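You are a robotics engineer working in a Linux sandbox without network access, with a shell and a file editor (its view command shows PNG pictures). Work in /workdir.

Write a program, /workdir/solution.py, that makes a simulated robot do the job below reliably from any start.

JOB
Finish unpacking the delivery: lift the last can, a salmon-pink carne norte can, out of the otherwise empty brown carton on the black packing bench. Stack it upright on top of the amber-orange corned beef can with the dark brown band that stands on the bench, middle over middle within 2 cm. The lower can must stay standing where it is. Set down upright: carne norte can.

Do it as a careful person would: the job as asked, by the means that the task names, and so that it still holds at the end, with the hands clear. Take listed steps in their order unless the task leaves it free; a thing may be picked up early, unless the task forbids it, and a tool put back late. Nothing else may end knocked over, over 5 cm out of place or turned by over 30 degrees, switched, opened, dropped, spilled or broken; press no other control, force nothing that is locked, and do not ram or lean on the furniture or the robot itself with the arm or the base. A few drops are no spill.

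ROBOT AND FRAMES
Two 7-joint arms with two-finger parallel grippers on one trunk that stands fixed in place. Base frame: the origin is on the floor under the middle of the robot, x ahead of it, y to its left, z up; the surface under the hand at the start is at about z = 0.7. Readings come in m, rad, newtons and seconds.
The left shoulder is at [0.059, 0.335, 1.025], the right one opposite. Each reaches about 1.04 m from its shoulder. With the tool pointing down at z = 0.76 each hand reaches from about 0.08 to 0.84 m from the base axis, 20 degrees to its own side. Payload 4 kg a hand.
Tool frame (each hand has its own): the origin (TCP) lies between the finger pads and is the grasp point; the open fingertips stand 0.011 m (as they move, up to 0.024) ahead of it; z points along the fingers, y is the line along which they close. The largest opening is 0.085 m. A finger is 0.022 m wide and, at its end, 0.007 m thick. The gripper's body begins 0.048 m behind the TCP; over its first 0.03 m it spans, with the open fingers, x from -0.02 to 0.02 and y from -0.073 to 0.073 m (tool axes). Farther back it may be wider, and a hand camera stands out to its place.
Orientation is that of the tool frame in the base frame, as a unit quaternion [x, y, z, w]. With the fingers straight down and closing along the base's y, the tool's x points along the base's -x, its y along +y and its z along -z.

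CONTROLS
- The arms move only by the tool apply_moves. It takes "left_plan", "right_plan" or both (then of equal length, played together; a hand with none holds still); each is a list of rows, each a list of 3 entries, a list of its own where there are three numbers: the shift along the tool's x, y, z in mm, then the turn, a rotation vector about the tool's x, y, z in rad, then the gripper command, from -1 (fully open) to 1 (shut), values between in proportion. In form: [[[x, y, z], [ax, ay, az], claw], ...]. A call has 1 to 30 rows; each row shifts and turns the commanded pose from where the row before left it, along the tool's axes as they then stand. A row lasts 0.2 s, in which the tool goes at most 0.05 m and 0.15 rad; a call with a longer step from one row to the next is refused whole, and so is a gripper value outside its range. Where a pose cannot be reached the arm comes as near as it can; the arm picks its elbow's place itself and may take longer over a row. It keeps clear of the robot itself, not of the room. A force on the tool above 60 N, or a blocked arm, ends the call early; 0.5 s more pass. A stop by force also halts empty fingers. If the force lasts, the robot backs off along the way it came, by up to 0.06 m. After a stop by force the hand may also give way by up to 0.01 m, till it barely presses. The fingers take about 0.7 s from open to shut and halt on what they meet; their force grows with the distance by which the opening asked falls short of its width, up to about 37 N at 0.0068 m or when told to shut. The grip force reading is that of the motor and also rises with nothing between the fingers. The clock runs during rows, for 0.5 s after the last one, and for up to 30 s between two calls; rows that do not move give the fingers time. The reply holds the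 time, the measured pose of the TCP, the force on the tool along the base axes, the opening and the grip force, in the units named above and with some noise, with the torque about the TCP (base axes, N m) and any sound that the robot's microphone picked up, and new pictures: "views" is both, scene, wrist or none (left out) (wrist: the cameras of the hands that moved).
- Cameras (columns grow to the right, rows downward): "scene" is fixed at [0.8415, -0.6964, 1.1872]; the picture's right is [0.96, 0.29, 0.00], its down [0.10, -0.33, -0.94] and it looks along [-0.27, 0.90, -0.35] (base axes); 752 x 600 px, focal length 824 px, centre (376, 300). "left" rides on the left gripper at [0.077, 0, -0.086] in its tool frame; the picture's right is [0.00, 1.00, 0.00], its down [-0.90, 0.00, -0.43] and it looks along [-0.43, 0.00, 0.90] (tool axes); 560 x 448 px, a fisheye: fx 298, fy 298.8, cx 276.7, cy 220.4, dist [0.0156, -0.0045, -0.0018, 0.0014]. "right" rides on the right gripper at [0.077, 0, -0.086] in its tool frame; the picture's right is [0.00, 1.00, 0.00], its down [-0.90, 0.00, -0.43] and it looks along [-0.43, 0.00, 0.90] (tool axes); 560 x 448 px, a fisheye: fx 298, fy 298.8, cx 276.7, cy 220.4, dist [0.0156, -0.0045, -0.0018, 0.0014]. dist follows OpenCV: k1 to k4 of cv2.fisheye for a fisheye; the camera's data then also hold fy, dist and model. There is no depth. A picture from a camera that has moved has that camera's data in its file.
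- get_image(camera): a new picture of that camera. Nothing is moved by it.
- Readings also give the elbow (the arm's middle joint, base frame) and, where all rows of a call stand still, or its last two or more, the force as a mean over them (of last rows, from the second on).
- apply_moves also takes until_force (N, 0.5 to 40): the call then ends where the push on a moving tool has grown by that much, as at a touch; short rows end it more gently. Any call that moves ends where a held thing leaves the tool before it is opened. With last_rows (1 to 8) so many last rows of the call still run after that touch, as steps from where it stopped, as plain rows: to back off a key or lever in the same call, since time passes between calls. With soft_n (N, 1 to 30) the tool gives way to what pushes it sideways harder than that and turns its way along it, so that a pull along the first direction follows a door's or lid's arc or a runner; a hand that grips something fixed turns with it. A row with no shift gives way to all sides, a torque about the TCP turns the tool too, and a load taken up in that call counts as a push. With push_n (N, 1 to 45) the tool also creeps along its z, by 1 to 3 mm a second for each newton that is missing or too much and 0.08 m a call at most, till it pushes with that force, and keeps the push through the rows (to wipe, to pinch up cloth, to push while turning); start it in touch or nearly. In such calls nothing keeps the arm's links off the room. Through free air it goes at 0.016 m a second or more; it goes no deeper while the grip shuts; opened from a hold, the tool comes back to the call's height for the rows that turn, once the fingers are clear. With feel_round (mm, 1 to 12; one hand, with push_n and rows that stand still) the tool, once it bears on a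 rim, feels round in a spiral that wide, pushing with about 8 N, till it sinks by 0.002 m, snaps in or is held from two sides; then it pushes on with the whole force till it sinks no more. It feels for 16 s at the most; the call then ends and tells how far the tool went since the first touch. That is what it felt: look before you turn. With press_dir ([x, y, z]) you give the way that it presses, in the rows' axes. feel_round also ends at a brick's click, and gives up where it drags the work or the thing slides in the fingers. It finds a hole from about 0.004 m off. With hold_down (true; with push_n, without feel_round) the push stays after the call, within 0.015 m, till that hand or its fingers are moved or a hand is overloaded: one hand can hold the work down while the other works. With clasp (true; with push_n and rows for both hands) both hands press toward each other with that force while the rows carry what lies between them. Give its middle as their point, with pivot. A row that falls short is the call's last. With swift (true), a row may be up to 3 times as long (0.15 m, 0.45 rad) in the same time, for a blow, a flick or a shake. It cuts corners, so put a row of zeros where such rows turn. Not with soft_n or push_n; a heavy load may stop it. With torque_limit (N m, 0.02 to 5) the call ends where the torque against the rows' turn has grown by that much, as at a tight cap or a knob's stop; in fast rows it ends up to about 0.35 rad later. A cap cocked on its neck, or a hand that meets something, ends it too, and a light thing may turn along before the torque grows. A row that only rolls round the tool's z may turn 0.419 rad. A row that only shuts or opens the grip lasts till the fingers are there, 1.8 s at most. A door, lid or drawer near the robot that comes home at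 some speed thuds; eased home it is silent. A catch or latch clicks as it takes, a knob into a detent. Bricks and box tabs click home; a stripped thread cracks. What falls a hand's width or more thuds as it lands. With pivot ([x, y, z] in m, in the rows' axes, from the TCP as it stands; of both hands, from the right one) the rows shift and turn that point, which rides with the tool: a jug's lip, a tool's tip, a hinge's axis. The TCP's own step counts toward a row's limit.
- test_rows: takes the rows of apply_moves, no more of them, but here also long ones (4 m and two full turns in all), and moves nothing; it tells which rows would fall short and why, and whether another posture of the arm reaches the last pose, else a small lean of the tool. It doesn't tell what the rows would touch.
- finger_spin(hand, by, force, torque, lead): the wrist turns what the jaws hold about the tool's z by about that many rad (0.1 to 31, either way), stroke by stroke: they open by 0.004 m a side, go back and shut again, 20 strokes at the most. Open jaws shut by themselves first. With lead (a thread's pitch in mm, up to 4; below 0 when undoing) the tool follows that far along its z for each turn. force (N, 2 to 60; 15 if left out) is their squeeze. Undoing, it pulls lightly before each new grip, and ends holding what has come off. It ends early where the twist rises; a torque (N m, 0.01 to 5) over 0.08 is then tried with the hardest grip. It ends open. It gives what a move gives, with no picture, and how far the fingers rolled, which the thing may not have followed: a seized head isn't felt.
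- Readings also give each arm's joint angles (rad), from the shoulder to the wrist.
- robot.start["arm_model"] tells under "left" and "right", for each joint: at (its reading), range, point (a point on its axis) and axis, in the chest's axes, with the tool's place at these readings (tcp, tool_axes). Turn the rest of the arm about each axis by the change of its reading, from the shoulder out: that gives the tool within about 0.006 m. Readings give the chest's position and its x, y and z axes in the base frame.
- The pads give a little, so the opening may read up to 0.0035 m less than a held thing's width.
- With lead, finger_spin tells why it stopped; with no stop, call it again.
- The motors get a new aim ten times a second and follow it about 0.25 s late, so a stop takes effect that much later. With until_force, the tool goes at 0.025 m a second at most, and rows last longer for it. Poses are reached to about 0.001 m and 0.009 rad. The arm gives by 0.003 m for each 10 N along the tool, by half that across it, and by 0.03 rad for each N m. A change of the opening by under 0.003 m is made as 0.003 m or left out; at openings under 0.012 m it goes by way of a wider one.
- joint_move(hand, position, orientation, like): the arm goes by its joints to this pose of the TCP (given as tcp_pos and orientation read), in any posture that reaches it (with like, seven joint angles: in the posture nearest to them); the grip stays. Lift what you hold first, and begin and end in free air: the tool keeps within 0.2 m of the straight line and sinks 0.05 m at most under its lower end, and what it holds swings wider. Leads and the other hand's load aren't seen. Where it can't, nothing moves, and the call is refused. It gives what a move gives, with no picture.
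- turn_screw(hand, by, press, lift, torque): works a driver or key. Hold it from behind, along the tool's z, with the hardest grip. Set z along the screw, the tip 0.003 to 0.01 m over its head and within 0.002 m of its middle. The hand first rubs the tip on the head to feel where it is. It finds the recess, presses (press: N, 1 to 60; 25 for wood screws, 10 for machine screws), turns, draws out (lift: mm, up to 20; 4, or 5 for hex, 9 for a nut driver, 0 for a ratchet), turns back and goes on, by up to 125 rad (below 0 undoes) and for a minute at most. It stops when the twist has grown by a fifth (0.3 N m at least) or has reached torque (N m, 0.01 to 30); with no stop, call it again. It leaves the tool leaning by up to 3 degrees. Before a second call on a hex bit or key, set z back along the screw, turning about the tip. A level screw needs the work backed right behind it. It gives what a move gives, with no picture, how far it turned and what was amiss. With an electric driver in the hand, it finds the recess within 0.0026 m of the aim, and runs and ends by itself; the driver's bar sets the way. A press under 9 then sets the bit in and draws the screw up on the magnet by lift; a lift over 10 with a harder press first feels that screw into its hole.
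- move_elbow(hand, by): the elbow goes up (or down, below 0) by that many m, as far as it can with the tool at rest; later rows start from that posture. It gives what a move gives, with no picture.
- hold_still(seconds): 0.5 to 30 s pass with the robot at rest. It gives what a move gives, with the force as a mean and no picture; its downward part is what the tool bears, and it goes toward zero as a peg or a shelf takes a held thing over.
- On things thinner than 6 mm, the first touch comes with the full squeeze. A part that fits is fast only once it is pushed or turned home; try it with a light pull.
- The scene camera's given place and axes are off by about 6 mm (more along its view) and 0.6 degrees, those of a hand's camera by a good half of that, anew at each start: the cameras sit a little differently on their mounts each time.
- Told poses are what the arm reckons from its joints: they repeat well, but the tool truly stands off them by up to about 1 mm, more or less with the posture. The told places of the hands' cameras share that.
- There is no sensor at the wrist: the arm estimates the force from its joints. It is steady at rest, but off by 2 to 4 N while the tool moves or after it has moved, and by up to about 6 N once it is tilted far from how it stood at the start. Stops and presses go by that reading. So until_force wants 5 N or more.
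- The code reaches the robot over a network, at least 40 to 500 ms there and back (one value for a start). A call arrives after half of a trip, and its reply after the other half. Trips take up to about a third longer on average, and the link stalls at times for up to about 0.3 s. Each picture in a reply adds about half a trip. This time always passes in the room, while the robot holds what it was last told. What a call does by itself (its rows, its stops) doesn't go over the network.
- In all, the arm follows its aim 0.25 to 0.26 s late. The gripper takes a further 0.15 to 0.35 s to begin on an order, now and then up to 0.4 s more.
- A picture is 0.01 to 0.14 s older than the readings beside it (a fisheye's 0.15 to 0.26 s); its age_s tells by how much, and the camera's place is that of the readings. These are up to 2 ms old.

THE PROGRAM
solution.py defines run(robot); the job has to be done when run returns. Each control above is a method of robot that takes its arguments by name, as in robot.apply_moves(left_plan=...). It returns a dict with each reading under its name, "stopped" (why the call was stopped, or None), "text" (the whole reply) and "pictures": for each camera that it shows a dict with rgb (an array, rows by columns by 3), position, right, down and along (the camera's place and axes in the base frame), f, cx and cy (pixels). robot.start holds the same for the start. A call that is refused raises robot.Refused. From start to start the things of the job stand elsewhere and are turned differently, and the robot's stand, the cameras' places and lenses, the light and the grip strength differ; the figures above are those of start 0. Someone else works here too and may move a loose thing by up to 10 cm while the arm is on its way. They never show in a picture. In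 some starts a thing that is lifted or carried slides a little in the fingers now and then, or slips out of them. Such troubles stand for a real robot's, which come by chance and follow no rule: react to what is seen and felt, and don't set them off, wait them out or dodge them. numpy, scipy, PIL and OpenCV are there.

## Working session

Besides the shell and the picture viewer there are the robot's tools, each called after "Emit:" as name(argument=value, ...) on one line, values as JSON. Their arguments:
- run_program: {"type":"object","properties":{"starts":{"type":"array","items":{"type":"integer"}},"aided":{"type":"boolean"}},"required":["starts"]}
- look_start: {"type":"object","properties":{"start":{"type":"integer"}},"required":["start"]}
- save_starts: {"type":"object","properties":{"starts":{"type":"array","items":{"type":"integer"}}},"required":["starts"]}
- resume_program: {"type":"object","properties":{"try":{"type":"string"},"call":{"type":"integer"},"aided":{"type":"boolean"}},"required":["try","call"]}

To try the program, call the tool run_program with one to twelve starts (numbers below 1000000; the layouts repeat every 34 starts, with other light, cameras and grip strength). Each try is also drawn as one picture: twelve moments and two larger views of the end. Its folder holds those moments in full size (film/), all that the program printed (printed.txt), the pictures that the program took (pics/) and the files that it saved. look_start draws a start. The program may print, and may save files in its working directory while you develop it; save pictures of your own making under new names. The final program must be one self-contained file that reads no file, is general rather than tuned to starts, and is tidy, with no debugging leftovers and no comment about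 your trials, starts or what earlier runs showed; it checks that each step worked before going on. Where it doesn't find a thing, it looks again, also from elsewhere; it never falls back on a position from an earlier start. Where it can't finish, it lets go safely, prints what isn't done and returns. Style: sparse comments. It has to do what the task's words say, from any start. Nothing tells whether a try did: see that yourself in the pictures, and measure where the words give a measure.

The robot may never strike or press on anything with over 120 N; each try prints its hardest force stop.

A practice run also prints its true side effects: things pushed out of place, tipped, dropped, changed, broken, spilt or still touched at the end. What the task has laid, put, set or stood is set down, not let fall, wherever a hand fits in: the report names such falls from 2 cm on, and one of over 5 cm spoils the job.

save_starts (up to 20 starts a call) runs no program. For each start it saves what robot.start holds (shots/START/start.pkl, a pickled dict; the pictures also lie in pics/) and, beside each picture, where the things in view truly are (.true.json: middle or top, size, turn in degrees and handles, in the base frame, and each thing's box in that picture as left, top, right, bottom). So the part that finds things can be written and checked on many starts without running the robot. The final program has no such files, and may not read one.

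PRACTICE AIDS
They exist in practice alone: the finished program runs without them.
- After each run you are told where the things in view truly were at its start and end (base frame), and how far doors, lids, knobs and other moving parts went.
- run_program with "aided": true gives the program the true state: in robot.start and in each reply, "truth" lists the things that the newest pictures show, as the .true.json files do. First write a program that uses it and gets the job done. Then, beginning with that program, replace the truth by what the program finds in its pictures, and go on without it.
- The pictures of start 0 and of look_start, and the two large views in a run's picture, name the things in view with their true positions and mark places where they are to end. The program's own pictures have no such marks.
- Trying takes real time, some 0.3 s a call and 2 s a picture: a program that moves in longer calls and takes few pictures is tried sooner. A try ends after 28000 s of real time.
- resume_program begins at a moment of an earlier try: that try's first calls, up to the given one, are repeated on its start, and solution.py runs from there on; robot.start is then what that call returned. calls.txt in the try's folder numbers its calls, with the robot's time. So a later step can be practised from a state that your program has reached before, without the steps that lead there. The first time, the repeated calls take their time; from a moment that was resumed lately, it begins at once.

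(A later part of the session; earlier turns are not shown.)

```bash
cd /workdir; cat dev/p1_base.py dev/p2_view.py dev/p3_cans.py
```

```text
"""Lift the carne norte can out of its carton and stack it on the corned beef can."""
import itertools
from collections import namedtuple

import cv2
import numpy as np
from scipy.ndimage import gaussian_filter, maximum_filter
from scipy.optimize import least_squares
from scipy.spatial.transform import Rotation

HANDS = ("left", "right")
SIDE = {"left": 1, "right": -1}
UP = np.array([0.0, 0.0, 1.0])
BENCH = 0.7
RADIUS, HEIGHT = 0.0263, 0.088
NEST = 0.004  # how far a can's foot sinks into the rim of the can below
WIDEST, OPENING = 0.085, 0.075
CAMERA, CAMERA_PITCH = np.array([0.077, 0.0, -0.086]), 0.445
WRIST, REACH = 0.3095, (0.33, 0.731)  # wrist behind the TCP, and its range from the shoulder
UPPER_ARM, FOREARM = 0.421, 0.3145
POSTURE = [0.1, 0.4, -0.2, 1.3, 0.15, 1.3, 0.5]  # elbow up, with room left at every joint
CARRY = BENCH + 0.205  # height of the carried can's foot


# ---------------------------------------------------------------- geometry

def unit(v):
    v = np.asarray(v, float)
    return v / np.linalg.norm(v, axis=-1, keepdims=True)


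def turn(vector):
    return Rotation.from_rotvec(vector).as_matrix()


def level(angle):
    return np.stack([np.cos(angle), np.sin(angle), np.zeros_like(angle)], -1)


def heading(v):
    return np.arctan2(v[1], v[0])


def apart(a, b):
    return np.linalg.norm((np.asarray(a) - b)[..., :2], axis=-1)


def grid(*axes):
    return np.array(list(itertools.product(*axes)), float)


def tool_axes(yaw, tilt):
    """Fingers lean from straight down toward yaw and close level; the camera rides on top."""
    z = np.sin(tilt)[..., None] * level(yaw) - np.cos(tilt)[..., None] * UP
    y = level(yaw - np.pi / 2)
    return np.stack([np.cross(y, z), y, z], -1)


def yaw_of(axes):
    return heading(np.cross(UP, axes[:, 1]))


def hand_parts(opening):
    """Convex parts of the hand, each as spheres (x, y, z, radius) in the tool frame."""
    half, tip = opening / 2, 0.024 - 0.013 * (opening / WIDEST) ** 2
    parts = [
        grid([0], [0], np.arange(-0.125, -0.33, -0.008), [0.038]),
        grid([-0.02, 0.02], [-0.038, 0.038], [-0.05, -0.105], [0]),
        grid([-0.056, -0.035], [-0.018, 0.018], [-0.128, -0.116, -0.104, -0.092], [0]),
        grid([0.072, 0.099], [-0.014, 0.014], [-0.12, -0.092], [0]),
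        grid([0.045, 0.08], [-0.047, 0.047], [-0.17, -0.143], [0]),
    ]
    links = [(half, tip - 0.04), (half + 0.031, tip - 0.048), (0.07, -0.095), (0.012, -0.075)]
    for s in (-1, 1):
        parts.append(grid([-0.011, 0.011], [s * half, s * (half + 0.009)], [tip, tip - 0.02, tip - 0.04], [0]))
        parts.append(np.array([(x, s * y, z, 0) for x in (-0.018, 0.018) for y, z in links]))
    return parts


def clearance(places, axes, boxes):
    """The gap between the open hand, at each of these poses, and the boxes."""
    spheres = np.vstack(hand_parts(OPENING))
    points = places[:, None] + spheres[:, :3] @ axes.transpose(0, 2, 1)
    gap = points[..., 2] - BENCH
    for middle, frame, half in boxes:
        out = np.abs((points - middle) @ frame) - half
        gap = np.minimum(gap, np.linalg.norm(np.maximum(out, 0), axis=-1) + np.minimum(out.max(-1), 0))
    return (gap - spheres[:, 3]).min(1)


def tool_pose(reading, hand):
    return np.array(reading[hand + "_tcp_pos"]), Rotation.from_quat(reading[hand + "_orientation"]).as_matrix()


# ---------------------------------------------------------------- pictures

class Camera:
    """What is learnt about one camera: its colour cast and how it truly sits on its mount."""

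    def __init__(self):
        self.gain = None
        self.shift, self.twist = np.zeros(3), np.zeros(3)


class View:
    def __init__(self, name, picture, reading, camera):
        self.name, self.lens, self.camera = name, picture, camera
        self.told_place = np.array(picture["position"], float)
        self.told_axes = np.column_stack([picture["right"], picture["down"], picture["along"]])
        rgb = picture["rgb"].astype(np.float32)
        self.free = self.unhidden(rgb.shape[:2], reading)
        if camera.gain is None:
            bench = grid(np.arange(0.35, 0.7, 0.01), np.arange(-0.2, 0.3, 0.01), [BENCH])
            seen = self.read(cv2.blur(rgb, (5, 5)), bench)[self.sees(bench)] + 1
            camera.gain = np.median(seen.mean(1, keepdims=True) / seen, 0) if len(seen) > 30 else np.ones(3)
        self.rgb = rgb * camera.gain.astype(np.float32)
        self.log = np.log(self.rgb + 12)
        self.grey = np.log(self.rgb.mean(2) + 12)

    @property
    def place(self):
        return self.told_place + self.told_axes @ self.camera.shift

    @property
    def axes(self):
        return self.told_axes @ turn(self.camera.twist)

    def project(self, points):
        lens = self.lens
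        x, y, z = np.moveaxis((points - self.place) @ self.axes, -1, 0)
        if lens.get("model") == "fisheye":
            r = np.hypot(x, y) + 1e-9
            angle = np.minimum(np.arctan2(r, z), 1.7)
            scale = angle * np.polyval([*lens["dist"][::-1], 1], angle ** 2) / r
        else:
            scale = 1 / np.maximum(z, 0.01)
        return np.stack([lens["cx"] + lens["f"] * x * scale, lens["cy"] + lens.get("fy", lens["f"]) * y * scale], -1)

    def read(self, image, points):
        pixels = self.project(points).reshape(-1, 2).astype(np.float32)
        block = np.pad(pixels, ((0, -len(pixels) % 1024), (0, 0))).reshape(-1, 1024, 2)
        values = cv2.remap(image, block, None, cv2.INTER_LINEAR).reshape(-1, *image.shape[2:])
        return values[:len(pixels)].reshape(points.shape[:-1] + image.shape[2:])

    def sees(self, points):
        before_fingers = np.linalg.norm(points - self.place, axis=-1) < 0.125
        return (self.read(self.free, points) > 0.9) | before_fingers

    def pixel(self, point):
        return np.linalg.norm(point - self.place) / self.lens["f"]

    def unhidden(self, shape, reading):
        free = np.zeros(shape, np.float32)
        free[3:-3, 3:-3] = 1
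        if self.lens.get("model") == "fisheye":
            v, u = np.indices(shape)
            free[np.hypot(u - self.lens["cx"], v - self.lens["cy"]) > 1.05 * self.lens["f"]] = 0
        for hand in HANDS:
            p, axes = tool_pose(reading, hand)
            parts = hand_parts(reading[hand + "_grip_width"])
            for part in parts[1:2] + parts[5:] if hand == self.name else parts:
                corners = part[:, None, :3] + part[:, None, 3:] * np.vstack([np.eye(3), -np.eye(3)])
                points = p + corners.reshape(-1, 3) @ axes.T
                points = points[(points - self.place) @ self.axes[:, 2] > 0]
                if len(points) > 2:
                    cv2.fillConvexPoly(free, cv2.convexHull(self.project(points).astype(np.int32)), 0)
        return free


def ring_peaks(view, centre, half, step, radii, floor):
    """Round bright outlines on the level plane through centre, best first, as (score, middle, radius)."""
    offsets = np.arange(-half, half, step)
    points = centre + np.stack([*np.meshgrid(offsets, offsets, indexing="ij"), np.zeros((len(offsets),) * 2)], -1)
    smooth = cv2.GaussianBlur(view.grey, (0, 0), max(0.6, 0.7 * step / view.pixel(centre)))
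    gx, gy = np.gradient(view.read(smooth, points), step / 0.001)
    free = cv2.erode(view.sees(points).astype(np.float32), np.ones((3, 3)))
    weight = free / (np.hypot(gx, gy) + 0.06)
    scores = []
    for radius in radii:
        n = int(radius / step) + 3
        x, y = np.mgrid[-n:n + 1, -n:n + 1]
        r = np.hypot(x, y) + 1e-9
        ring = np.exp(-((r - radius / step) / 0.9) ** 2)
        ring /= ring.sum()
        edge = cv2.filter2D(gx * weight, -1, -ring * x / r) + cv2.filter2D(gy * weight, -1, -ring * y / r)
        scores.append(edge / np.maximum(cv2.filter2D(free, -1, ring), 0.75))
    best, which = np.max(scores, 0), np.argmax(scores, 0)
    peaks = np.argwhere((best == maximum_filter(best, int(0.03 / step))) & (best > floor))
    found = [(best[i, j], points[i, j], radii[which[i, j]]) for i, j in peaks]
    return sorted(found, key=lambda f: -f[0])


def fit_rim(view, middle, radius):
    """Fit the lid's outer edge; gives its middle in space, ranged by its size, and the share of edge that fits."""
    spokes = level(np.arange(96) * np.pi / 48)
    pixel = view.pixel(middle)
    for window in (0.0015 + 1.5 * pixel, 0.0005 + 1.5 * pixel, 0.0003 + 1.2 * pixel):
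        rs = radius + np.linspace(-1, 1, 31) * window
        points = middle + spokes[:, None] * rs[:, None]
        reach = spokes[:, None] * 0.7 * pixel
        drop = view.read(view.grey, points - reach) - view.read(view.grey, points + reach)
        drop = cv2.GaussianBlur((drop + np.roll(drop, 1, 0) + np.roll(drop, -1, 0)) / 3, (7, 1), 0)
        at, strength = drop.argmax(1), drop.max(1)
        good = view.sees(points[:, 15]) & (strength > 0.04) & (at > 0) & (at < 30)
        if good.sum() < 30:
            return None, 0.0
        design = np.column_stack([spokes[good, :2], np.ones(good.sum())])
        weight = base = np.minimum(strength[good], 0.3)
        for _ in range(6):
            fit = np.linalg.lstsq(design * weight[:, None], rs[at[good]] * weight, rcond=None)[0]
            miss = (design @ fit - rs[at[good]]) / (0.0002 + 0.5 * pixel)
            weight = base / (1 + miss ** 2)
        middle, radius = middle + np.append(fit[:2], 0), fit[2]
    size = radius - 0.35 * pixel
    return view.place + (middle - view.place) * RADIUS / size, (np.abs(miss) < 1.2).sum() / len(spokes)


def lid_near(view, guess, within=0.015):
    """The middle of a level lid that lies about at guess, or None. Of its rings the outermost counts."""
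    if not view.sees(guess + 0.02 * level(np.arange(6.0))).any():
        return None
    spread = max(0.002, RADIUS * 0.02 / np.linalg.norm(guess - view.place))
    fits = []
    for radius in RADIUS + np.arange(-spread, spread + 0.001, 0.001):
        peaks = ring_peaks(view, guess, within + 0.04, 0.001, [radius], 0.25)
        near = [middle for _, middle, _ in peaks if apart(middle, guess) < within]
        fits += [fit_rim(view, middle, radius) for middle in near[:1]]
    enough = max([0.5] + [share - 0.2 for _, share in fits])
    return min((p for p, share in fits if share > enough), key=lambda p: np.linalg.norm(p - view.place), default=None)


def on_level(view, point, z):
    return view.place + (point - view.place) * (z - view.place[2]) / (point[2] - view.place[2])


def level_lid(view, guess, within):
    """As lid_near, for a lid that is known to lie at the height of guess."""
    lid = lid_near(view, guess, within)
    return None if lid is None else on_level(view, lid, guess[2])


def tints(log_rgb):
    """How much each colour looks like the carne norte can's salmon body, and like its navy band."""
    red, green, blue = np.moveaxis(log_rgb, -1, 0)
    redness = red - green - 1.2 * np.maximum(green - blue - 0.2, 0)
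    salmon = np.clip((redness - 0.12) / 0.2, 0, 1) * np.clip((0.95 - redness) / 0.2, 0, 1)
    navy = np.clip((blue - np.maximum(red, green)) / 0.25, 0, 1)
    return np.stack([salmon, navy], -1)


def read_label(view, top):
    """'beef', 'carne', 'upended carne' or 'other' for the can under this lid; None if its side is not in view."""
    toward = view.place - top
    side = top + RADIUS * level(heading(toward) + np.linspace(-0.9, 0.9, 20))
    side = side - np.arange(0.006, 0.083, 0.002)[:, None, None] * UP
    upper, body, waist, lower = slice(0, 9), slice(10, 37), slice(14, 25), slice(30, 39)
    if np.linalg.norm(toward[:2]) < 0.3 * toward[2] or view.sees(side[body]).mean() < 0.6:
        return None
    hue, saturation, value = np.moveaxis(cv2.cvtColor(view.read(view.rgb, side), cv2.COLOR_RGB2HSV), -1, 0)
    amber = (hue > 19) & (hue < 42) & (saturation > 0.42)
    salmon = tints(view.read(view.log, side))[..., 0]
    dark_band = np.percentile(value[upper], 20) < 0.7 * np.percentile(value[body], 75)
    if amber[body].mean() > max(0.3, salmon[body].mean()) and dark_band:
        return "beef"
    if salmon[waist].mean() < 0.35 or amber[body].mean() > salmon[waist].mean():
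        return "other"
    return "upended carne" if salmon[upper].mean() > salmon[lower].mean() + 0.25 else "carne"


class Can:
    """A can standing in one place, with every sighting of its lid there."""

    def __init__(self, top):
        self.top, self.stands_on, self.gone = top, BENCH, False
        self.sightings, self.votes = [], []

    def add(self, view, point):
        self.sightings.append((view, (point - view.place) @ view.axes))
        self.votes.append(read_label(view, on_level(view, point, self.top[2])))

    def share(self, kind):
        read = [vote for vote in self.votes if vote]
        return sum(vote.endswith(kind) for vote in read) / (len(read) + 0.5)


def adjust(cameras, cans):
    """Solve for the cameras' true mounts and the cans' places from all sightings."""
    names = list(cameras)
    rows = [(names.index(view.name), k, view.told_place, view.told_axes, seen, view.lens["f"])
            for k, can in enumerate(cans) for view, seen in can.sightings]
    if not rows:
        return
    which, lid, place, axes, seen, focal = (np.array(column) for column in zip(*rows))
    distance = np.linalg.norm(seen, axis=1)
    blur = distance / focal / RADIUS
    spread = np.array([[0.003, 0.003, 0.005, 0.005, 0.005, 0.005, 0.5]]) * [[1.8 if n == "scene" else 1] for n in names]
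    tops, heights = np.array([can.top for can in cans]), [can.stands_on + HEIGHT for can in cans]

    def unpack(x):
        return x[:spread.size].reshape(spread.shape) * spread, tops + x[spread.size:].reshape(-1, 3) / 1000

    def misses(x):
        mount, lids = unpack(x)
        local = np.einsum("ni,nij->nj", lids[lid] - place, axes) - mount[which, :3]
        local -= np.cross(mount[which, 3:6], local)
        far = np.linalg.norm(local, axis=1)
        aside = (local / far[:, None] - unit(seen)) * (distance / (0.0003 + 0.25 * distance / focal))[:, None]
        along = (far / distance - 1 - mount[which, 6] * blur) / (0.004 + 0.3 * blur)
        each = np.column_stack([aside, along])
        each /= (1 + (each ** 2).sum(1, keepdims=True) / 8) ** 0.4
        return np.concatenate([each.ravel(), x[:spread.size], (lids[:, 2] - heights) / 0.001])

    mount, lids = unpack(least_squares(misses, np.zeros(spread.size + tops.size), max_nfev=40).x)
    for name, m in zip(names, mount):
        cameras[name].shift, cameras[name].twist = m[:3], m[3:6]
    for can, top in zip(cans, lids):
        can.top = top


def standing_lids(view):
    """Lids within reach, at the height of a can that stands on the bench or in the carton."""
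    found = []
    peaks = ring_peaks(view, np.array([0.65, 0, BENCH + HEIGHT]), 0.7, 0.002, [0.025, 0.027, 0.029], 0.4)
    for _, middle, radius in [peak for peak in peaks if apart(peak[1], 0) < 1.04][:8]:
        point, share = fit_rim(view, middle, radius)
        if share > 0.6 and -0.05 < (point[2] - middle[2]) / (view.place[2] - middle[2]) < 0.12:
            found.append(point)
    return found




def lying_fit(tinted, middles, axes):
    """How well a lying carne norte can fits the views at each of these poses; an axis points from foot to lid."""
    def patch(lengths, angles, radius=RADIUS):
        length, angle = grid(lengths, angles).T
        return np.column_stack([length, radius * np.sin(angle), radius * np.cos(angle)])

    front, flanks = np.linspace(-1.2, 1.2, 5), [-np.pi / 2, np.pi / 2]
    beside = np.vstack([patch(np.linspace(-0.037, 0.037, 8), flanks, RADIUS + 0.004), patch([-0.047], front)])
    parts = [(patch(np.linspace(-0.037, 0.012, 6), front), [1, -0.5]),
             (patch(np.linspace(0.021, 0.037, 3), front), [-0.7, 0.5]), (beside, [-1, -0.5])]
    score = 0
    for view, image in tinted:
        across = unit(np.cross(axes, view.place - middles))
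        frames = np.stack([axes, across, np.cross(across, axes)], 1)
        score += sum(view.read(image, middles[:, None] + spots @ frames).mean(1) @ weight for spots, weight in parts)
    return score / len(tinted)


def lying_carne(views):
    """The likeliest pose of the carne norte can on its side, as (score, middle, axis)."""
    tinted = [(view, tints(view.log) * view.free[..., None]) for view in views]

    def search(middle, step, yaws):
        tried = grid(np.arange(-8, 9) * step, np.arange(-8, 9) * step, [0], yaws)
        scores = lying_fit(tinted, middle + tried[:, :3], level(tried[:, 3]))
        best = tried[scores.argmax()]
        return scores.max(), middle + best[:3], level(best[3])

    plane = grid(np.arange(60, 200) * 0.005, np.arange(-80, 80) * 0.005, [BENCH + RADIUS])
    salmon = sum(view.read(image, plane + 0.015 * UP)[:, 0] for view, image in tinted).reshape(140, 160)
    blobs = gaussian_filter(salmon, 3) - gaussian_filter(salmon, 8)
    peaks = np.argsort(-blobs * (blobs == maximum_filter(blobs, 9)), axis=None)[:4]
    rough = [search(spot, 0.005, np.radians(np.arange(0, 360, 15))) for spot in plane[peaks]]
    _, middle, axis = max(rough, key=lambda pose: pose[0])
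    return search(middle, 0.001, heading(axis) + np.radians(np.arange(-14, 15, 2)))
```

```bash
cd /workdir; cat dev/p4_carton.py dev/p5_rig.py
```

```text
def foot_near(view, guess):
    """Where the salmon label's round lower end lies on the upright plane through guess that faces the view."""
    toward = level(heading(view.place - guess))
    across, step, centre = np.cross(UP, toward), 0.0004, np.array([140, 170])
    u, v = np.meshgrid((np.arange(281) - centre[0]) * step, (np.arange(281) - centre[1]) * step)
    label = guess + 0.005 * UP
    rgb = view.read(view.rgb, label + u[..., None] * across + v[..., None] * UP)
    rays = label + 0.0258 * level(np.linspace(0, 2 * np.pi, 90)) - view.place
    ring = view.place - label + rays * ((label - view.place) @ toward / (rays @ toward))[:, None]
    arc = np.column_stack([ring @ across, ring[:, 2]]) / step + centre
    hull = cv2.convexHull((16 * np.vstack([arc, arc + [0, 300]])).astype(np.int32))
    shape = cv2.fillConvexPoly(np.zeros(u.shape, np.float32), hull, 1, shift=4)
    kernel = (cv2.GaussianBlur(shape, (0, 0), 1.5) - cv2.GaussianBlur(shape, (0, 0), 5))[50:-75, 50:-50]
    match = cv2.matchTemplate(rgb[..., 0] - rgb[..., 1], kernel, cv2.TM_CCORR) / kernel.clip(0).sum()
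    match = cv2.resize(match, None, fx=5, fy=5, interpolation=cv2.INTER_CUBIC)
    rise, shift = ((np.array(np.unravel_index(match.argmax(), match.shape)) - 2) / 5 - 50) * step
    return guess + shift * across + rise * UP if match.max() > 8 and abs(shift) < 0.019 else None


class Carton:
    """The open carton. Its shape is given about its own middle, with heights over the bench."""

    RIM = np.array([[-0.094, 0.180, 0.174], [-0.066, -0.185, 0.174], [0.089, -0.123, 0.174], [0.090, 0.182, 0.174]])
    FLOOR = np.array([[-0.083, 0.175, 0.004], [-0.050, -0.168, 0.004], [0.090, -0.147, 0.004], [0.097, 0.179, 0.004]])
    FLAP_TIPS = {0: np.array([[-0.129, 0.165, 0.1], [-0.095, -0.163, 0.1]]),
                 2: np.array([[0.108, -0.115, 0.257], [0.120, 0.173, 0.257]]),
                 3: np.array([[0.080, 0.219, 0.24], [-0.090, 0.219, 0.24]])}

    def __init__(self, views):
        lines = [(c[i], c[(i + 1) % 4]) for c in (self.RIM, self.FLOOR) for i in range(4)]
        lines += self.FLAP_TIPS.values()
        del lines[4]
        marks = [(complex(*p[:2]), np.exp(-2j * (heading(b - a) + np.pi / 2)), a[2]) for a, b in lines
                 for p in np.linspace(a, b, int(apart(a, b) / 0.02))]
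        spots, normals, heights = (np.array(column) for column in zip(*marks))
        corner, step, n = 0.05 - 0.8j, 0.002, (700, 800)
        plane = np.moveaxis(np.indices(n + (1,))[..., 0], 0, -1) * step + [corner.real, corner.imag, BENCH]
        maps = {z: self.edges(views, plane + z * UP) for z in set(heights)}

        def search(blur, xs, ys, yaws):
            soft = {z: gaussian_filter(m, blur) for z, m in maps.items()}
            best = (-1,)
            for yaw in yaws:
                cells = (spots * np.exp(1j * yaw) - corner) / step
                score = sum((soft[z][np.ix_(xs + round(c.real), ys + round(c.imag))] * normal * np.exp(-2j * yaw)).real
                            for c, normal, z in zip(cells, normals, heights)) / len(spots)
                i, j = np.unravel_index(score.argmax(), score.shape)
                best = max(best, (score[i, j], xs[i], ys[j], yaw))
            return best

        _, x, y, yaw = search(2.5, np.arange(200, 560, 4), np.arange(-240, 240, 4), np.radians(np.arange(0, 360, 3)))
        near = np.arange(-6, 7)
        self.score, x, y, yaw = search(0.7, x + near, y + near, yaw + np.radians(near / 2))
        self.middle, self.axes = np.array([x * step, y * step, BENCH]), turn(yaw * UP)

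    @staticmethod
    def edges(views, plane):
        """Edge strength and doubled direction, as complex numbers, on a level plane."""
        total, count = 0, 0.5
        for view in views:
            gx, gy = np.gradient(view.read(cv2.GaussianBlur(view.log, (0, 0), 0.8), plane), axis=(0, 1))
            edge, seen = ((gx + 1j * gy) ** 2).sum(-1), view.sees(plane)
            total, count = total + seen * edge / (np.abs(edge) + 0.01), count + seen
        return (total / count).astype(np.complex64)

    def contains(self, point):
        local = (point - self.middle) @ self.axes
        return cv2.pointPolygonTest(self.RIM[:, :2].astype(np.float32), tuple(local[:2]), False) > 0

    def floor_under(self, point):
        return self.FLOOR[0, 2] * self.contains(point)

    def way_from_flap(self, middle, axis):
        """The shift that brings a can on the bench out from under the front flap."""
        x, y, _ = (middle - self.middle) @ self.axes
        if x > 0 or abs(y) > 0.2 or self.contains(middle):
            return np.zeros(3)
        along, tips = abs(axis @ self.axes[:, 0]), self.FLAP_TIPS[0][::-1]
        under = x + along * HEIGHT / 2 + np.sqrt(1 - along ** 2) * RADIUS - np.interp(y, tips[:, 1], tips[:, 0])
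        return -max(under + 0.012, 0) * self.axes[:, 0]

    def boxes(self):
        """Walls and standing flaps, thickened outward, as (middle, axes, half sizes)."""
        rim, floor = (c @ self.axes.T + self.middle for c in (self.RIM, self.FLOOR))
        faces = [(i, (floor[i] + floor[(i + 1) % 4]) / 2) for i in range(4)]
        faces += [(i, self.axes @ self.FLAP_TIPS[i].mean(0) + self.middle) for i in (2, 3)]
        boxes = []
        for i, far in faces:
            a, b = rim[i], rim[(i + 1) % 4]
            along, out = unit(b - a), unit(np.cross(b - a, far - a))
            across = np.cross(out, along)
            out *= np.sign(out @ np.cross(along, UP))
            half = np.array([apart(a, b) / 2, (far - a) @ across / 2, 0.016])
            boxes.append(((a + b) / 2 + across * half[1] + 0.014 * out, np.column_stack([along, across, out]), half))
        return boxes


# ---------------------------------------------------------------- the robot

class Rig:
    """Moves the hands and takes pictures."""

    def __init__(self, robot):
        self.robot, self.reading = robot, dict(robot.start)
        self.cameras = {name: Camera() for name in (*HANDS, "scene")}
        self.opening = dict.fromkeys(HANDS, WIDEST)
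        chest, axes = np.array(self.reading["chest position"]), np.array(self.reading["chest axes"])
        self.shoulder = {hand: chest + self.reading["arm_model"][hand]["point"][1] @ axes for hand in HANDS}

    def pose(self, hand):
        return tool_pose(self.reading, hand)

    def holds(self, hand):
        width, force = self.reading[hand + "_grip_width"], self.reading[hand + "_grasp_force"]
        return self.opening[hand] == 0 and width > 0.04 and force > 8

    def stretch(self, hand, place, axes):
        return np.linalg.norm(place - WRIST * axes[..., 2] - self.shoulder[hand], axis=-1)

    def wrist_bend(self, hand, place, axes):
        """The angle between the tool and the forearm, with the elbow up."""
        along, stretch = unit(place - WRIST * axes[..., 2] - self.shoulder[hand]), self.stretch(hand, place, axes)
        dip = np.arccos(np.minimum((stretch ** 2 + FOREARM ** 2 - UPPER_ARM ** 2) / (2 * stretch * FOREARM), 1))
        forearm = np.cos(dip)[..., None] * along - np.sin(dip)[..., None] * unit(UP - along[..., 2:] * along)
        return np.arccos((forearm * axes[..., 2]).sum(-1))

    def reaches(self, hand, place, axes):
        """Whether the arm can come down to these poses without crossing far to the other arm's side."""
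        stretch = self.stretch(hand, place, axes)
        bend = np.array([self.wrist_bend(hand, place + rise * UP, axes) for rise in (0, 0.18)])
        own_side = SIDE[hand] * (place - WRIST * axes[..., 2])[..., 1] > -0.15
        return (stretch > REACH[0]) & (stretch < REACH[1]) & ((bend > 0.3) & (bend < 1.95)).all(0) & own_side

    def within(self, hand, place, axes):
        """The pose, drawn level toward the shoulder as far as the arm's length demands."""
        arm = place - WRIST * axes[:, 2] - self.shoulder[hand]
        excess = max(0.0, 1 - np.sqrt(REACH[1] ** 2 - arm[2] ** 2) / np.hypot(*arm[:2]))
        return place - excess * arm * [1, 1, 0], axes

    def row(self, hand, shift=(0, 0, 0), spin=(0, 0, 0)):
        return [[1000 * float(v) for v in shift], [float(v) for v in spin], 1 - 2 * self.opening[hand] / WIDEST]

    def rows(self, hand, path, step):
        rows, (place, axes) = [], self.pose(hand)
        for goal, goal_axes in path:
            spin = Rotation.from_matrix(axes.T @ goal_axes).as_rotvec()
            n = int(max(np.linalg.norm(goal - place) / step, np.linalg.norm(spin) / 0.14)) + 1
            rows += [self.row(hand, (goal - place) @ axes @ turn(spin * k / n) / n, spin / n) for k in range(n)]
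            place, axes = goal, goal_axes
        return rows

    def go(self, paths, step=0.03, rest=2, **guard):
        """Move each named hand through its poses. False if the motion was stopped or fell short."""
        plans = {hand: self.rows(hand, path, step) for hand, path in paths.items()}
        count = max(map(len, plans.values())) + rest
        plans = {hand + "_plan": rows + [self.row(hand)] * (count - len(rows)) for hand, rows in plans.items()}
        for first in range(0, count, 30):
            reply = self.robot.apply_moves(**{key: rows[first:first + 30] for key, rows in plans.items()}, **guard)
            self.reading.update(reply)
            if reply["stopped"]:
                return False
        return all(self.is_at(hand, *path[-1]) for hand, path in paths.items() if path)

    def is_at(self, hand, goal, goal_axes):
        place, axes = self.pose(hand)
        return np.linalg.norm(place - goal) < 0.012 and Rotation.from_matrix(axes.T @ goal_axes).magnitude() < 0.1

    def swing(self, hand, place, axes):
        """Go through free air by the joints, into the working posture."""
        self.rise(hand, 1.05)
        orientation = Rotation.from_matrix(axes).as_quat().tolist()
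        try:
            reply = self.robot.joint_move(hand=hand, position=place.tolist(), orientation=orientation, like=POSTURE)
            self.reading.update(reply)
        except self.robot.Refused:
            self.go({hand: [(place, axes)]})

    def settle(self, hand, place, axes, tolerance, **how):
        """Go to the pose and take up what is left of the way. False if it is not reached."""
        for _ in range(3):
            if not self.go({hand: [(place, axes)]}, **how):
                return False
            miss = np.linalg.norm(self.pose(hand)[0] - place)
            if miss < tolerance:
                break
        return miss < tolerance + 0.002

    def grip(self, hand, opening):
        self.opening[hand] = opening
        self.go({hand: []}, rest=6)

    def rise(self, hand, height):
        place, axes = self.pose(hand)
        if place[2] < height - 0.005:
            path = [self.within(hand, np.append(place[:2], z), axes) for z in np.linspace(place[2], height, 4)[1:]]
            return self.go({hand: path}, step=0.016)
        return True

    def view(self, name):
        self.reading.update(self.robot.get_image(camera=name))
        return View(name, self.reading["pictures"][name], self.reading, self.cameras[name])
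```

```bash
cd /workdir; cat -n dev/p6_job.py | sed -n 1,330p
```

```text
     1	
     2	
     3	# ---------------------------------------------------------------- the job
     4	
     5	class Unfinished(Exception):
     6	    pass
     7	
     8	
     9	Fallen = namedtuple("Fallen", "middle axis")
    10	
    11	
    12	class Job:
    13	    LOOKOUTS = [(0.64, 0.2, 1.1, 0.0), (0.5, 0.16, 1.1, 0.0), (0.72, 0.16, 1.14, -0.3), (0.5, 0.4, 1.12, -0.6)]
    14	    OFFSETS = np.array([(0, 0), (-2.5, 0), (2.5, 0), (0, 2.5), (0, -2.5), (0, 0)]) / 1000
    15	
    16	    def __init__(self, robot):
    17	        self.rig = Rig(robot)
    18	        self.cans, self.standing = [], []
    19	        self.carton = self.beef = None
    20	        self.hand = self.origin = None
    21	        self.tilt = None  # the hand's lean at which the held can hangs plumb
    22	        self.foot = self.lid_bias = None  # the held can's foot in the tool frame; the camera's error on its lid
    23	        self.aim = self.aim_from_side = None  # the lower can's lid, as each hand's camera sees it
    24	        self.wary = True
    25	
    26	    @property
    27	    def other(self):
    28	        return HANDS[self.hand == "left"]
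    29	
    30	    # Looking
    31	
    32	    def note(self, views, slack=0.012):
    33	        """Enter the lids in these views; returns the cans that they show."""
    34	        shown = []
    35	        for view in views:
    36	            for point in standing_lids(view):
    37	                ray = unit(point - view.place)
    38	                misses = [np.linalg.norm(unit(can.top - view.place) - ray) + can.gone for can in self.cans]
    39	                if misses and min(misses) < slack + 0.4 * slack / np.linalg.norm(point - view.place):
    40	                    can = self.cans[np.argmin(misses)]
    41	                else:
    42	                    can = Can(on_level(view, point, BENCH + HEIGHT))
    43	                    self.cans.append(can)
    44	                can.add(view, point)
    45	                shown += [can] * (can not in shown)
    46	            adjust(self.rig.cameras, self.cans)
    47	        return shown
    48	
    49	    def choose(self, cans, kind):
    50	        def odds(can):
    51	            packed = self.carton is not None and self.carton.contains(can.top)
    52	            return can.share(kind) + (packed if kind == "carne" else -packed)
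    53	
    54	        likely = [can for can in cans if odds(can) > 0.45]
    55	        return max(likely, key=lambda can: odds(can) * len(can.sightings), default=None)
    56	
    57	    def lookout(self, hand, number):
    58	        x, y, z, yaw = self.LOOKOUTS[number]
    59	        return np.array([x, y * SIDE[hand], z]), tool_axes(yaw * SIDE[hand], 0.49)
    60	
    61	    def begin(self):
    62	        """Note the first pictures, then turn both hands so that their cameras ride on the far side."""
    63	        rig = self.rig
    64	        self.note([View(n, rig.reading["pictures"][n], rig.reading, rig.cameras[n]) for n in rig.cameras], 0.03)
    65	        for hand, side in SIDE.items():
    66	            rig.swing(hand, np.array([0.55, 0.25 * side, 1.08]), tool_axes(-side * np.pi / 2, 0.0))
    67	        self.note([rig.view(hand) for hand in HANDS], 0.03)
    68	
    69	    def survey(self):
    70	        """Find the carton and both cans. Returns the carne norte can: a Can if it is upright, else a Fallen."""
    71	        rig, views, shown = self.rig, [], []
    72	        for hand in HANDS:
    73	            if rig.opening[hand] < OPENING:
    74	                rig.grip(hand, WIDEST)
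    75	            rig.swing(hand, *self.lookout(hand, 0))
    76	        for number in range(len(self.LOOKOUTS)):
    77	            if number:
    78	                rig.go({hand: [self.lookout(hand, number)] for hand in HANDS})
    79	            latest = [rig.view(name) for name in rig.cameras]
    80	            views += latest[:2]
    81	            shown += [can for can in self.note(latest, 0.018) if can not in shown]
    82	            carton = Carton(views)
    83	            if carton.score > 0.2:
    84	                self.carton = carton
    85	            self.standing, self.beef = shown, self.choose(shown, "beef")
    86	            carne = self.carton and self.find_carne(latest)
    87	            if carne and self.beef:
    88	                return carne
    89	        missing = "carton" if not self.carton else "standing corned beef can" if carne else "carne norte can"
    90	        raise Unfinished(f"no {missing} is in sight")
    91	
    92	    def find_carne(self, views):
    93	        can = self.choose(self.standing, "carne")
    94	        if can is None:
    95	            score, middle, axis = lying_carne(views)
    96	            return Fallen(middle + self.carton.floor_under(middle) * UP, axis) if score > 0.55 else None
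    97	        can.stands_on = BENCH + self.carton.floor_under(can.top)
    98	        adjust(self.rig.cameras, self.cans)
    99	        upended = can.votes.count("upended carne") > can.votes.count("carne")
   100	        return Fallen(can.top - HEIGHT / 2 * UP, -UP) if upended else can
   101	
   102	    def forget(self, spot):
   103	        for can in self.cans:
   104	            can.gone |= apart(can.top, spot) < RADIUS
   105	
   106	    def neighbours(self, around):
   107	        return [can for can in self.standing if apart(can.top, around) > 1.5 * RADIUS]
   108	
   109	    def obstacles(self, around):
   110	        half = np.array([RADIUS, RADIUS, HEIGHT / 2])
   111	        return self.carton.boxes() + [(can.top - half[2] * UP, np.eye(3), half) for can in self.neighbours(around)]
   112	
   113	    def pick(self, hands, places, axes, merit, allowed):
   114	        """The number of the best pose within reach; the nearer hand that reaches it becomes the working hand."""
   115	        rig = self.rig
   116	        merits = [np.where(allowed & rig.reaches(hand, places, axes), merit, -np.inf)
   117	                  - 1e-5 * rig.stretch(hand, places, axes) for hand in hands]
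   118	        which, best = np.unravel_index(np.argmax(merits), np.shape(merits))
   119	        if merits[which][best] == -np.inf:
   120	            raise Unfinished("no hand can get at it")
   121	        self.hand = hands[which]
   122	        return best
   123	
   124	    # Taking the can
   125	
   126	    def plan_grip(self, top, hands):
   127	        """The deepest, most upright grip that the arm reaches with room around the hand."""
   128	        depths = [0.008, 0.012, 0.016, 0.02, 0.025]
   129	        yaw, tilt, depth = grid(np.radians(np.arange(-75, 76, 5)), np.radians(np.arange(24, 56)), depths).T
   130	        places, axes = top - depth[:, None] * UP, tool_axes(yaw, tilt)
   131	        gap = clearance(places, axes, self.obstacles(top))
   132	        room = np.minimum(gap, 0.011) + 3 * np.minimum(gap - 0.004, 0)
   133	        merit = room + 0.3 * depth - 0.006 * tilt - 0.0005 * np.abs(yaw)
   134	        best = self.pick(hands, places, axes, merit, gap > -0.004)
   135	        self.tilt = tilt[best]
   136	        return places[best] - top, axes[best]
   137	
   138	    def sight(self, can, top):
   139	        """Where the hand's camera now sees the can's lid, which was at top, or None."""
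   140	        view = self.rig.view(self.hand)
   141	        lid = lid_near(view, top)
   142	        if lid is None:
   143	            return None
   144	        if apart(on_level(view, lid, top[2]), can.top) < 0.002:
   145	            can.add(view, lid)
   146	            adjust(self.rig.cameras, self.cans)
   147	            lid = view.place + view.axes @ can.sightings[-1][1]
   148	        return on_level(view, lid, can.top[2])
   149	
   150	    def approach(self, can):
   151	        """Bring the open fingers round the can, looking again on the way. Returns its lid, or None if it has moved."""
   152	        rig = self.rig
   153	        offset, axes = self.plan_grip(can.top, HANDS)
   154	        hand, other = self.hand, self.other
   155	        rig.opening[hand] = OPENING
   156	        above = [rig.within(hand, can.top + offset + rise * UP, axes) for rise in (0.28, 0.21)]
   157	        top = self.sight(can, can.top) if rig.go({hand: above, other: [self.lookout(other, 3)]}) else None
   158	        if top is None:
   159	            return None
   160	        offset, axes = self.plan_grip(top, [hand])
   161	        for rises, step in (((0.19, 0.06), 0.015), ((0.03, 0), 0.01)):
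   162	            path = [rig.within(hand, top + offset + rise * UP, axes) for rise in rises]
   163	            seen = self.sight(can, top) if rig.go({hand: path}, step=step, until_force=10) else None
   164	            if seen is None or apart(seen, top) > 0.005:
   165	                return None
   166	            top = seen
   167	        return top
   168	
   169	    def grasp(self, middle, axis):
   170	        """Shut the fingers on the can and draw it from under the carton's flap. False if they don't hold it."""
   171	        rig, hand = self.rig, self.hand
   172	        place, axes = rig.pose(hand)
   173	        rig.grip(hand, 0)
   174	        shift = self.carton.way_from_flap(middle, axis)
   175	        self.origin = place + shift, axes
   176	        if shift.any() and rig.holds(hand):
   177	            path = [(place + way + 0.004 * UP, axes) for way in (0, shift)]
   178	            return rig.go({hand: path}, step=0.005, until_force=10) and rig.holds(hand)
   179	        return rig.holds(hand)
   180	
   181	    def take(self, top):
   182	        """Grasp the can whose lid is at top, and note how it sits in the fingers."""
   183	        rig = self.rig
   184	        lid = lid_near(rig.view(self.hand), top)
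   185	        self.lid_bias = np.zeros(3) if lid is None else np.clip(lid - top, -0.003, 0.003)
   186	        place, axes = rig.pose(self.hand)
   187	        self.foot = (top - HEIGHT * UP - place) @ axes * [1, 0, 1]
   188	        return self.grasp(top - HEIGHT / 2 * UP, UP)
   189	
   190	    def follow_slide(self):
   191	        """Take up how far the lid has slid between the fingers."""
   192	        place, axes = self.rig.pose(self.hand)
   193	        expected = place + axes @ self.foot + HEIGHT * UP
   194	        lid = lid_near(self.rig.view(self.hand), expected, 0.02)
   195	        if lid is not None:
   196	            slide = (lid - self.lid_bias - expected) @ axes
   197	            if abs(slide[1]) < 0.003:
   198	                self.foot = self.foot + slide * [1, 0, 1]
   199	
   200	    # Carrying it
   201	
   202	    def lift(self, height):
   203	        """Raise the held can; returns the poses that then lead it away from the carton, or None if that fails."""
   204	        rig, hand = self.rig, self.hand
   205	        packed = self.carton.contains(rig.pose(hand)[0])
   206	        if not (rig.rise(hand, height) and rig.holds(hand)):
   207	            return None
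   208	        place, axes = rig.pose(hand)
   209	        return [(place - 0.15 * self.carton.axes[:, 0], axes)] if packed else []
   210	
   211	    def plan_place(self):
   212	        """The hand's yaw over the lower can, and how far back it has to stand for its camera to see that can."""
   213	        hand, top, axes = self.hand, self.beef.top, tool_axes(0.0, self.tilt)
   214	        camera, foot = axes @ CAMERA, axes @ self.foot
   215	        lid_edge = foot + [RADIUS, 0, HEIGHT] - camera
   216	        drop = CARRY - foot[2] + camera[2] - top[2]
   217	        back = camera[0] - foot[0] + max(lid_edge[0], 0) * drop / -lid_edge[2] + RADIUS + 0.015
   218	        yaws = np.radians(np.arange(-80, 81, 5))
   219	        axes = tool_axes(yaws, np.full_like(yaws, self.tilt))
   220	        places = top - axes @ self.foot
   221	        looks = places - back * level(yaws) + (CARRY - top[2]) * UP
   222	        stretch = np.array([self.rig.stretch(hand, p, axes) for p in (places, looks)])
   223	        spare = np.minimum(stretch - REACH[0], REACH[1] - 0.02 - stretch).min(0)
   224	        gap = np.minimum(spare + 0.015, clearance(places, axes, self.obstacles(top)))
   225	        best = np.argmax(100 * np.minimum(gap, 0.015) - np.abs(yaws - 0.5 * heading(top - self.rig.shoulder[hand])))
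   226	        return yaws[best], (looks[best], axes[best])
   227	
   228	    def side_pose(self, yaw):
   229	        """The free hand's pose for a view of the stack from the side, along the line on which the fingers close."""
   230	        target, options = self.beef.top + 0.02 * UP, []
   231	        for swing in sorted(np.radians(np.arange(-40, 41, 5)), key=abs):
   232	            camera = target + 0.27 * level(yaw + swing + SIDE[self.other] * np.pi / 2) + 0.3 * UP
   233	            along = unit(target - camera)
   234	            right = np.cross(along, level(yaw + swing))
   235	            z = np.cos(CAMERA_PITCH) * along + np.sin(CAMERA_PITCH) * level(yaw + swing)
   236	            axes = np.column_stack([np.cross(right, z), right, z])
   237	            options.append((camera - axes @ CAMERA, axes))
   238	        return max(options, key=lambda pose: min(self.rig.stretch(self.other, *pose), REACH[0]))
   239	
   240	    def carry(self):
   241	        """Bring the held can beside the lower can and sight that can's lid. False if the held can is lost."""
   242	        rig, hand, other = self.rig, self.hand, self.other
   243	        way_out = self.lift(CARRY - (rig.pose(hand)[1] @ self.foot)[2])
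   244	        for _ in range(5):
   245	            if way_out is None or not rig.holds(hand):
   246	                return False
   247	            yaw, look = self.plan_place()
   248	            if not (rig.go({hand: way_out + [look]}, step=0.025) and rig.go({other: [self.side_pose(yaw)]})):
   249	                continue
   250	            way_out = []
   251	            views = [rig.view(hand), rig.view(other)]
   252	            shown = self.note(views)
   253	            lids = [level_lid(view, self.beef.top, 0.01) for view in views]
   254	            if self.beef in shown and lids[0] is not None:
   255	                self.wary = self.aim is None or apart(lids[0], self.aim) > 0.003
   256	                self.aim, self.aim_from_side = lids
   257	                return rig.holds(hand)
   258	            self.find_beef(shown)
   259	        raise Unfinished("the corned beef can could not be sighted closely")
   260	
   261	    def find_beef(self, shown):
   262	        rig = self.rig
   263	        for number in (None, 3, 1, 0):
   264	            if number is not None:
   265	                rig.go({self.other: [self.lookout(self.other, number)]})
   266	                shown = self.note([rig.view(self.other), rig.view("scene")], 0.018)
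   267	            beef = self.choose(shown, "beef")
   268	            if beef:
   269	                self.standing = [can for can in self.standing if can is not self.beef] + [beef]
   270	                self.beef = beef
   271	                return
   272	        raise Unfinished("the corned beef can is no longer in sight")
   273	
   274	    # Stacking it
   275	
   276	    def foot_pose(self, point, lean=0.0):
   277	        axes = tool_axes(yaw_of(self.rig.pose(self.hand)[1]), self.tilt + lean)
   278	        return point - axes @ self.foot, axes
   279	
   280	    def foot_place(self):
   281	        place, axes = self.rig.pose(self.hand)
   282	        return place + axes @ self.foot
   283	
   284	    def line_up(self):
   285	        """Hold the can plumb over the lower one: its lid is seen from above, its foot from the side."""
   286	        rig, hand = self.rig, self.hand
   287	        here = self.foot_place()
   288	        height = max(here[2], self.aim[2] + 0.03)
   289	        path = [self.foot_pose(np.append(spot[:2], height)) for spot in (here, self.aim)]
   290	        path.append(self.foot_pose(np.append(self.aim[:2], min(height, self.aim[2] + 0.05))))
   291	        if not (rig.go({hand: path}, step=0.02)
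   292	                and rig.go({hand: [self.foot_pose(self.aim + 0.03 * UP)]}, step=0.01, until_force=10)):
   293	            return False
   294	        self.follow_slide()
   295	        if self.aim_from_side is None:
   296	            return rig.holds(hand)
   297	        view = rig.view(self.other)
   298	        lower = level_lid(view, self.aim_from_side, 0.012)
   299	        if self.wary and (lower is None or apart(lower, self.aim_from_side) > 0.004):
   300	            return False
   301	        foot = foot_near(view, self.foot_place())
   302	        if foot is not None:
   303	            axes = rig.pose(hand)[1]
   304	            forward, across = np.cross(UP, axes[:, 1]), level(heading(view.place - foot) + np.pi / 2)
   305	            swing = ((foot - self.aim_from_side) - (self.foot_place() - self.aim)) @ across / (forward @ across)
   306	            swing *= swing ** 2 / (swing ** 2 + 0.001 ** 2)
   307	            self.foot = self.foot + swing * forward @ axes
   308	            self.tilt -= swing / HEIGHT
   309	        return rig.holds(hand)
   310	
   311	    def touch_down(self, spot, lean=0.0):
   312	        """Lower the can gently; returns how far its foot is then under the rim's level, or None if nothing bears it."""
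   313	        self.rig.go({self.hand: [self.foot_pose(spot - 0.014 * UP, lean)]}, step=0.002, until_force=5)
   314	        borne = self.rig.reading["stopped"] and self.rig.holds(self.hand)
   315	        return spot[2] - self.foot_place()[2] if borne else None
   316	
   317	    def hook_in(self, offset):
   318	        """Dip one edge of the foot inside the lower can's rim, draw it against the rim, straighten and set down.
   319	
   320	        Returns whether the foot sank in, or None if nothing bears the can."""
   321	        rig, hand, lean = self.rig, self.hand, 0.16
   322	        sideways = rig.pose(hand)[1][:, 1]
   323	        forward = np.cross(UP, sideways)
   324	        spot = self.aim + offset[0] * forward + offset[1] * sideways
   325	        if not rig.settle(hand, *self.foot_pose(spot + 0.004 * forward + 0.016 * UP, lean), 0.0008, step=0.005):
   326	            return None
   327	        first = self.touch_down(spot + 0.004 * forward, lean)
   328	        if first is None:
   329	            return None
   330	        rig.go({hand: [self.foot_pose(self.foot_place() + 0.0008 * UP, lean)]})
```

```bash
cd /workdir; cat -n dev/p6_job.py | sed -n 331,700p
```

```text
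   331	        hooked = np.append((spot - 0.0015 * forward)[:2], self.foot_place()[2])
   332	        rig.go({hand: [self.foot_pose(hooked, lean)]}, step=0.0015)
   333	        rig.go({hand: [self.foot_pose(hooked - k * NEST * UP, lean * (1 - k)) for k in (0.25, 0.5, 0.75, 1)]})
   334	        last = self.touch_down(spot - 0.0007 * forward)
   335	        return None if last is None else last > max(first + 0.002, 0.0015)
   336	
   337	    def seat(self):
   338	        """Set the held can down on the lower one, inside its rim if it will go. False if it finds no support."""
   339	        for offset in self.OFFSETS:
   340	            sank = self.hook_in(offset) if self.line_up() else None
   341	            if sank is None:
   342	                return False
   343	            if sank:
   344	                self.aim = np.append(self.foot_place()[:2], self.aim[2])
   345	                break
   346	        return True
   347	
   348	    def let_go(self):
   349	        self.rig.grip(self.hand, OPENING)
   350	        self.rig.rise(self.hand, self.rig.pose(self.hand)[0][2] + 0.09)
   351	
   352	    def stacked_lid(self):
   353	        """The upper can's lid, if it stands on the lower can."""
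   354	        expected = self.aim + (HEIGHT - NEST) * UP
   355	        for hand in (self.hand, self.other):
   356	            view = self.rig.view(hand)
   357	            lid = lid_near(view, expected, 0.03)
   358	            if lid is not None and abs(lid[2] - expected[2]) < 0.02:
   359	                return on_level(view, lid, expected[2])
   360	        return None
   361	
   362	    def take_again(self, top):
   363	        offset, axes = self.plan_grip(top, [self.hand])
   364	        path = [(top + offset + rise * UP, axes) for rise in (0.09, 0)]
   365	        origin = self.origin
   366	        taken = self.rig.go({self.hand: path}, step=0.01, until_force=8) and self.take(top)
   367	        self.origin = origin
   368	        return taken
   369	
   370	    def stack(self):
   371	        """Set the held can on the lower one and check it; one left askew is seated anew. False if it is lost."""
   372	        for tries_left in range(5, -1, -1):
   373	            if not self.carry():
   374	                return False
   375	            if self.seat():
   376	                self.let_go()
   377	                top = self.stacked_lid()
   378	                if top is None:
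   379	                    return False
   380	                if apart(top, self.aim) < (0.0035 if tries_left > 2 else 0.015):
   381	                    return True
   382	                if not self.take_again(top):
   383	                    return False
   384	        raise Unfinished("it found no seat on the corned beef can")
   385	
   386	    # Righting it after a fall
   387	
   388	    def plan_rescue(self, middle, axis):
   389	        """A grip on the fallen can, best from the side of its lid: only then can it be stood up at once."""
   390	        lying = axis[2] == 0
   391	        yaws = heading(axis) + np.pi * np.arange(-1, 2) if lying else np.radians(np.arange(-90, 91, 15))
   392	        rolls = [0, -0.2, 0.2] if lying else [0]
   393	        tilts, shifts = np.radians(np.arange(-54, 55, 3)), [-0.025, -0.015, 0, 0.015, 0.025]
   394	        yaw, tilt, roll, shift = grid(yaws[np.abs(yaws) < 1.75], tilts, rolls, shifts).T
   395	        axes = turn(roll[:, None] * axis) @ tool_axes(yaw, tilt)
   396	        lidward = -axes[..., 2] @ axis
   397	        places = middle + shift[:, None] * axis + (0.003 + 0.02 * np.abs(roll))[:, None] * UP
   398	        gap = clearance(places, axes, self.obstacles(middle))
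   399	        merit = 100 * np.minimum(gap, 0.006) + (lidward > 0.35) - np.abs(lidward - 0.6) - np.abs(roll)
   400	        spare = (shift - 0.025 * lidward) * np.sign(lidward)
   401	        best = self.pick(HANDS, places, axes, merit - 10 * np.abs(spare), (gap > 0) & (lidward > -0.72) & (spare > -0.01))
   402	        return places[best], axes[best]
   403	
   404	    def plan_rest(self, middle, axis, place, axes):
   405	        """The pose that puts the held can on a free spot: upright, or else lying with its lid toward the robot."""
   406	        held, (ax, _, az) = (middle - place) @ axes * [1, 0, 1], axis @ axes
   407	        plumb = np.arctan2(ax, -az)
   408	        stands = abs(plumb) < 1.25
   409	        tried = grid(np.arange(-0.36, -0.21, 0.02), np.arange(-0.08, 0.13, 0.02), [HEIGHT / 2 if stands else RADIUS],
   410	                     np.radians(np.arange(-100, 101, 10)))
   411	        spots, yaw = self.carton.middle + tried[:, :3] @ self.carton.axes.T, tried[:, 3]
   412	        turned = tool_axes(yaw, np.full_like(yaw, plumb if stands else plumb - np.sign(plumb) * np.pi / 2))
   413	        places = spots - turned @ held
   414	        room = np.min([apart(spots, can.top) for can in self.neighbours(middle)], 0)
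   415	        gap = clearance(places, turned, self.obstacles(middle))
   416	        merit = 20 * np.minimum(room, 0.15) + 50 * np.minimum(gap, 0.02) - apart(spots, middle)
   417	        merit -= 0.1 * np.abs(yaw - yaw_of(axes)) + 0.5 * np.maximum((turned @ axes.T @ axis)[:, 0], 0)
   418	        best = self.pick([self.hand], places, turned, merit, (gap > 0.002) & (room > 0.08))
   419	        return places[best], turned[best]
   420	
   421	    def lower(self, place, axes, force):
   422	        """Come down to the pose from above, stopping at a touch. False if it was not reached."""
   423	        heights = np.linspace(self.rig.pose(self.hand)[0][2], place[2], 4)[1:]
   424	        path = [self.rig.within(self.hand, np.append(place[:2], z), axes) for z in heights]
   425	        return self.rig.go({self.hand: path}, step=0.005, until_force=force)
   426	
   427	    def set_down(self, place, axes):
   428	        self.lower(place - 0.02 * UP, axes, 6)
   429	        self.let_go()
   430	
   431	    def rescue(self, middle, axis):
   432	        """Stand the fallen can up on the bench, or lay it so that the next grip can."""
   433	        rig = self.rig
   434	        place, axes = self.plan_rescue(middle, axis)
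   435	        hand, other = self.hand, self.other
   436	        rig.opening[hand] = OPENING
   437	        above = rig.within(hand, np.append(place[:2], 1.02), tool_axes(yaw_of(axes), 0.0))
   438	        if not (rig.go({hand: [above], other: [self.lookout(other, 3)]})
   439	                and self.lower(place, axes, 10) and self.grasp(middle, axis)):
   440	            return
   441	        goal, turned = self.plan_rest(middle, axis, place, axes)
   442	        way_out = self.lift(place[2] + (0.2 if self.carton.contains(place) else 0.14))
   443	        over = np.append(goal[:2], rig.pose(hand)[0][2])
   444	        halfway = tool_axes((yaw_of(axes) + yaw_of(turned)) / 2, 0.0)
   445	        path = [rig.within(hand, over, halfway), rig.within(hand, np.append(goal[:2], BENCH + 0.18), turned)]
   446	        if way_out is not None and rig.go({hand: way_out + path}, step=0.025) and rig.holds(hand):
   447	            self.set_down(goal, turned)
   448	
   449	    def put_back(self):
   450	        """Set the held can down where it was taken or, if the way there is barred, where it is."""
   451	        rig, hand = self.rig, self.hand
   452	        place, axes = self.origin
   453	        over = place + (CARRY - BENCH) * UP
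   454	        entering = self.carton.contains(place) and not self.carton.contains(rig.pose(hand)[0])
   455	        path = [rig.within(hand, spot, axes) for spot in [over - 0.15 * self.carton.axes[:, 0]] * entering + [over]]
   456	        if not (rig.rise(hand, over[2]) and rig.go({hand: path}, step=0.02)):
   457	            place, axes = np.append(rig.pose(hand)[0][:2], place[2]), rig.pose(hand)[1]
   458	        if rig.holds(hand):
   459	            self.set_down(place, axes)
   460	
   461	    # The whole job
   462	
   463	    def work(self):
   464	        self.begin()
   465	        for _ in range(15):
   466	            can = self.survey()
   467	            if isinstance(can, Fallen):
   468	                self.forget(can.middle)
   469	                self.rescue(*can)
   470	            else:
   471	                top = self.approach(can)
   472	                self.forget(can.top)
   473	                if top is not None and self.take(top) and self.stack():
   474	                    return
   475	            self.withdraw()
   476	        raise Unfinished("every attempt to bring it over failed")
   477	
   478	    def withdraw(self):
   479	        if self.hand is not None:
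   480	            if self.rig.holds(self.hand):
   481	                self.put_back()
   482	            self.rig.rise(self.hand, 1.02)
   483	
   484	
   485	def run(robot):
   486	    job = Job(robot)
   487	    try:
   488	        job.work()
   489	        print("Done: the carne norte can stands on the corned beef can.")
   490	    except (Unfinished, robot.Refused) as reason:
   491	        print(f"Not done: the carne norte can is not stacked, as {reason}.")
   492	    job.withdraw()
```

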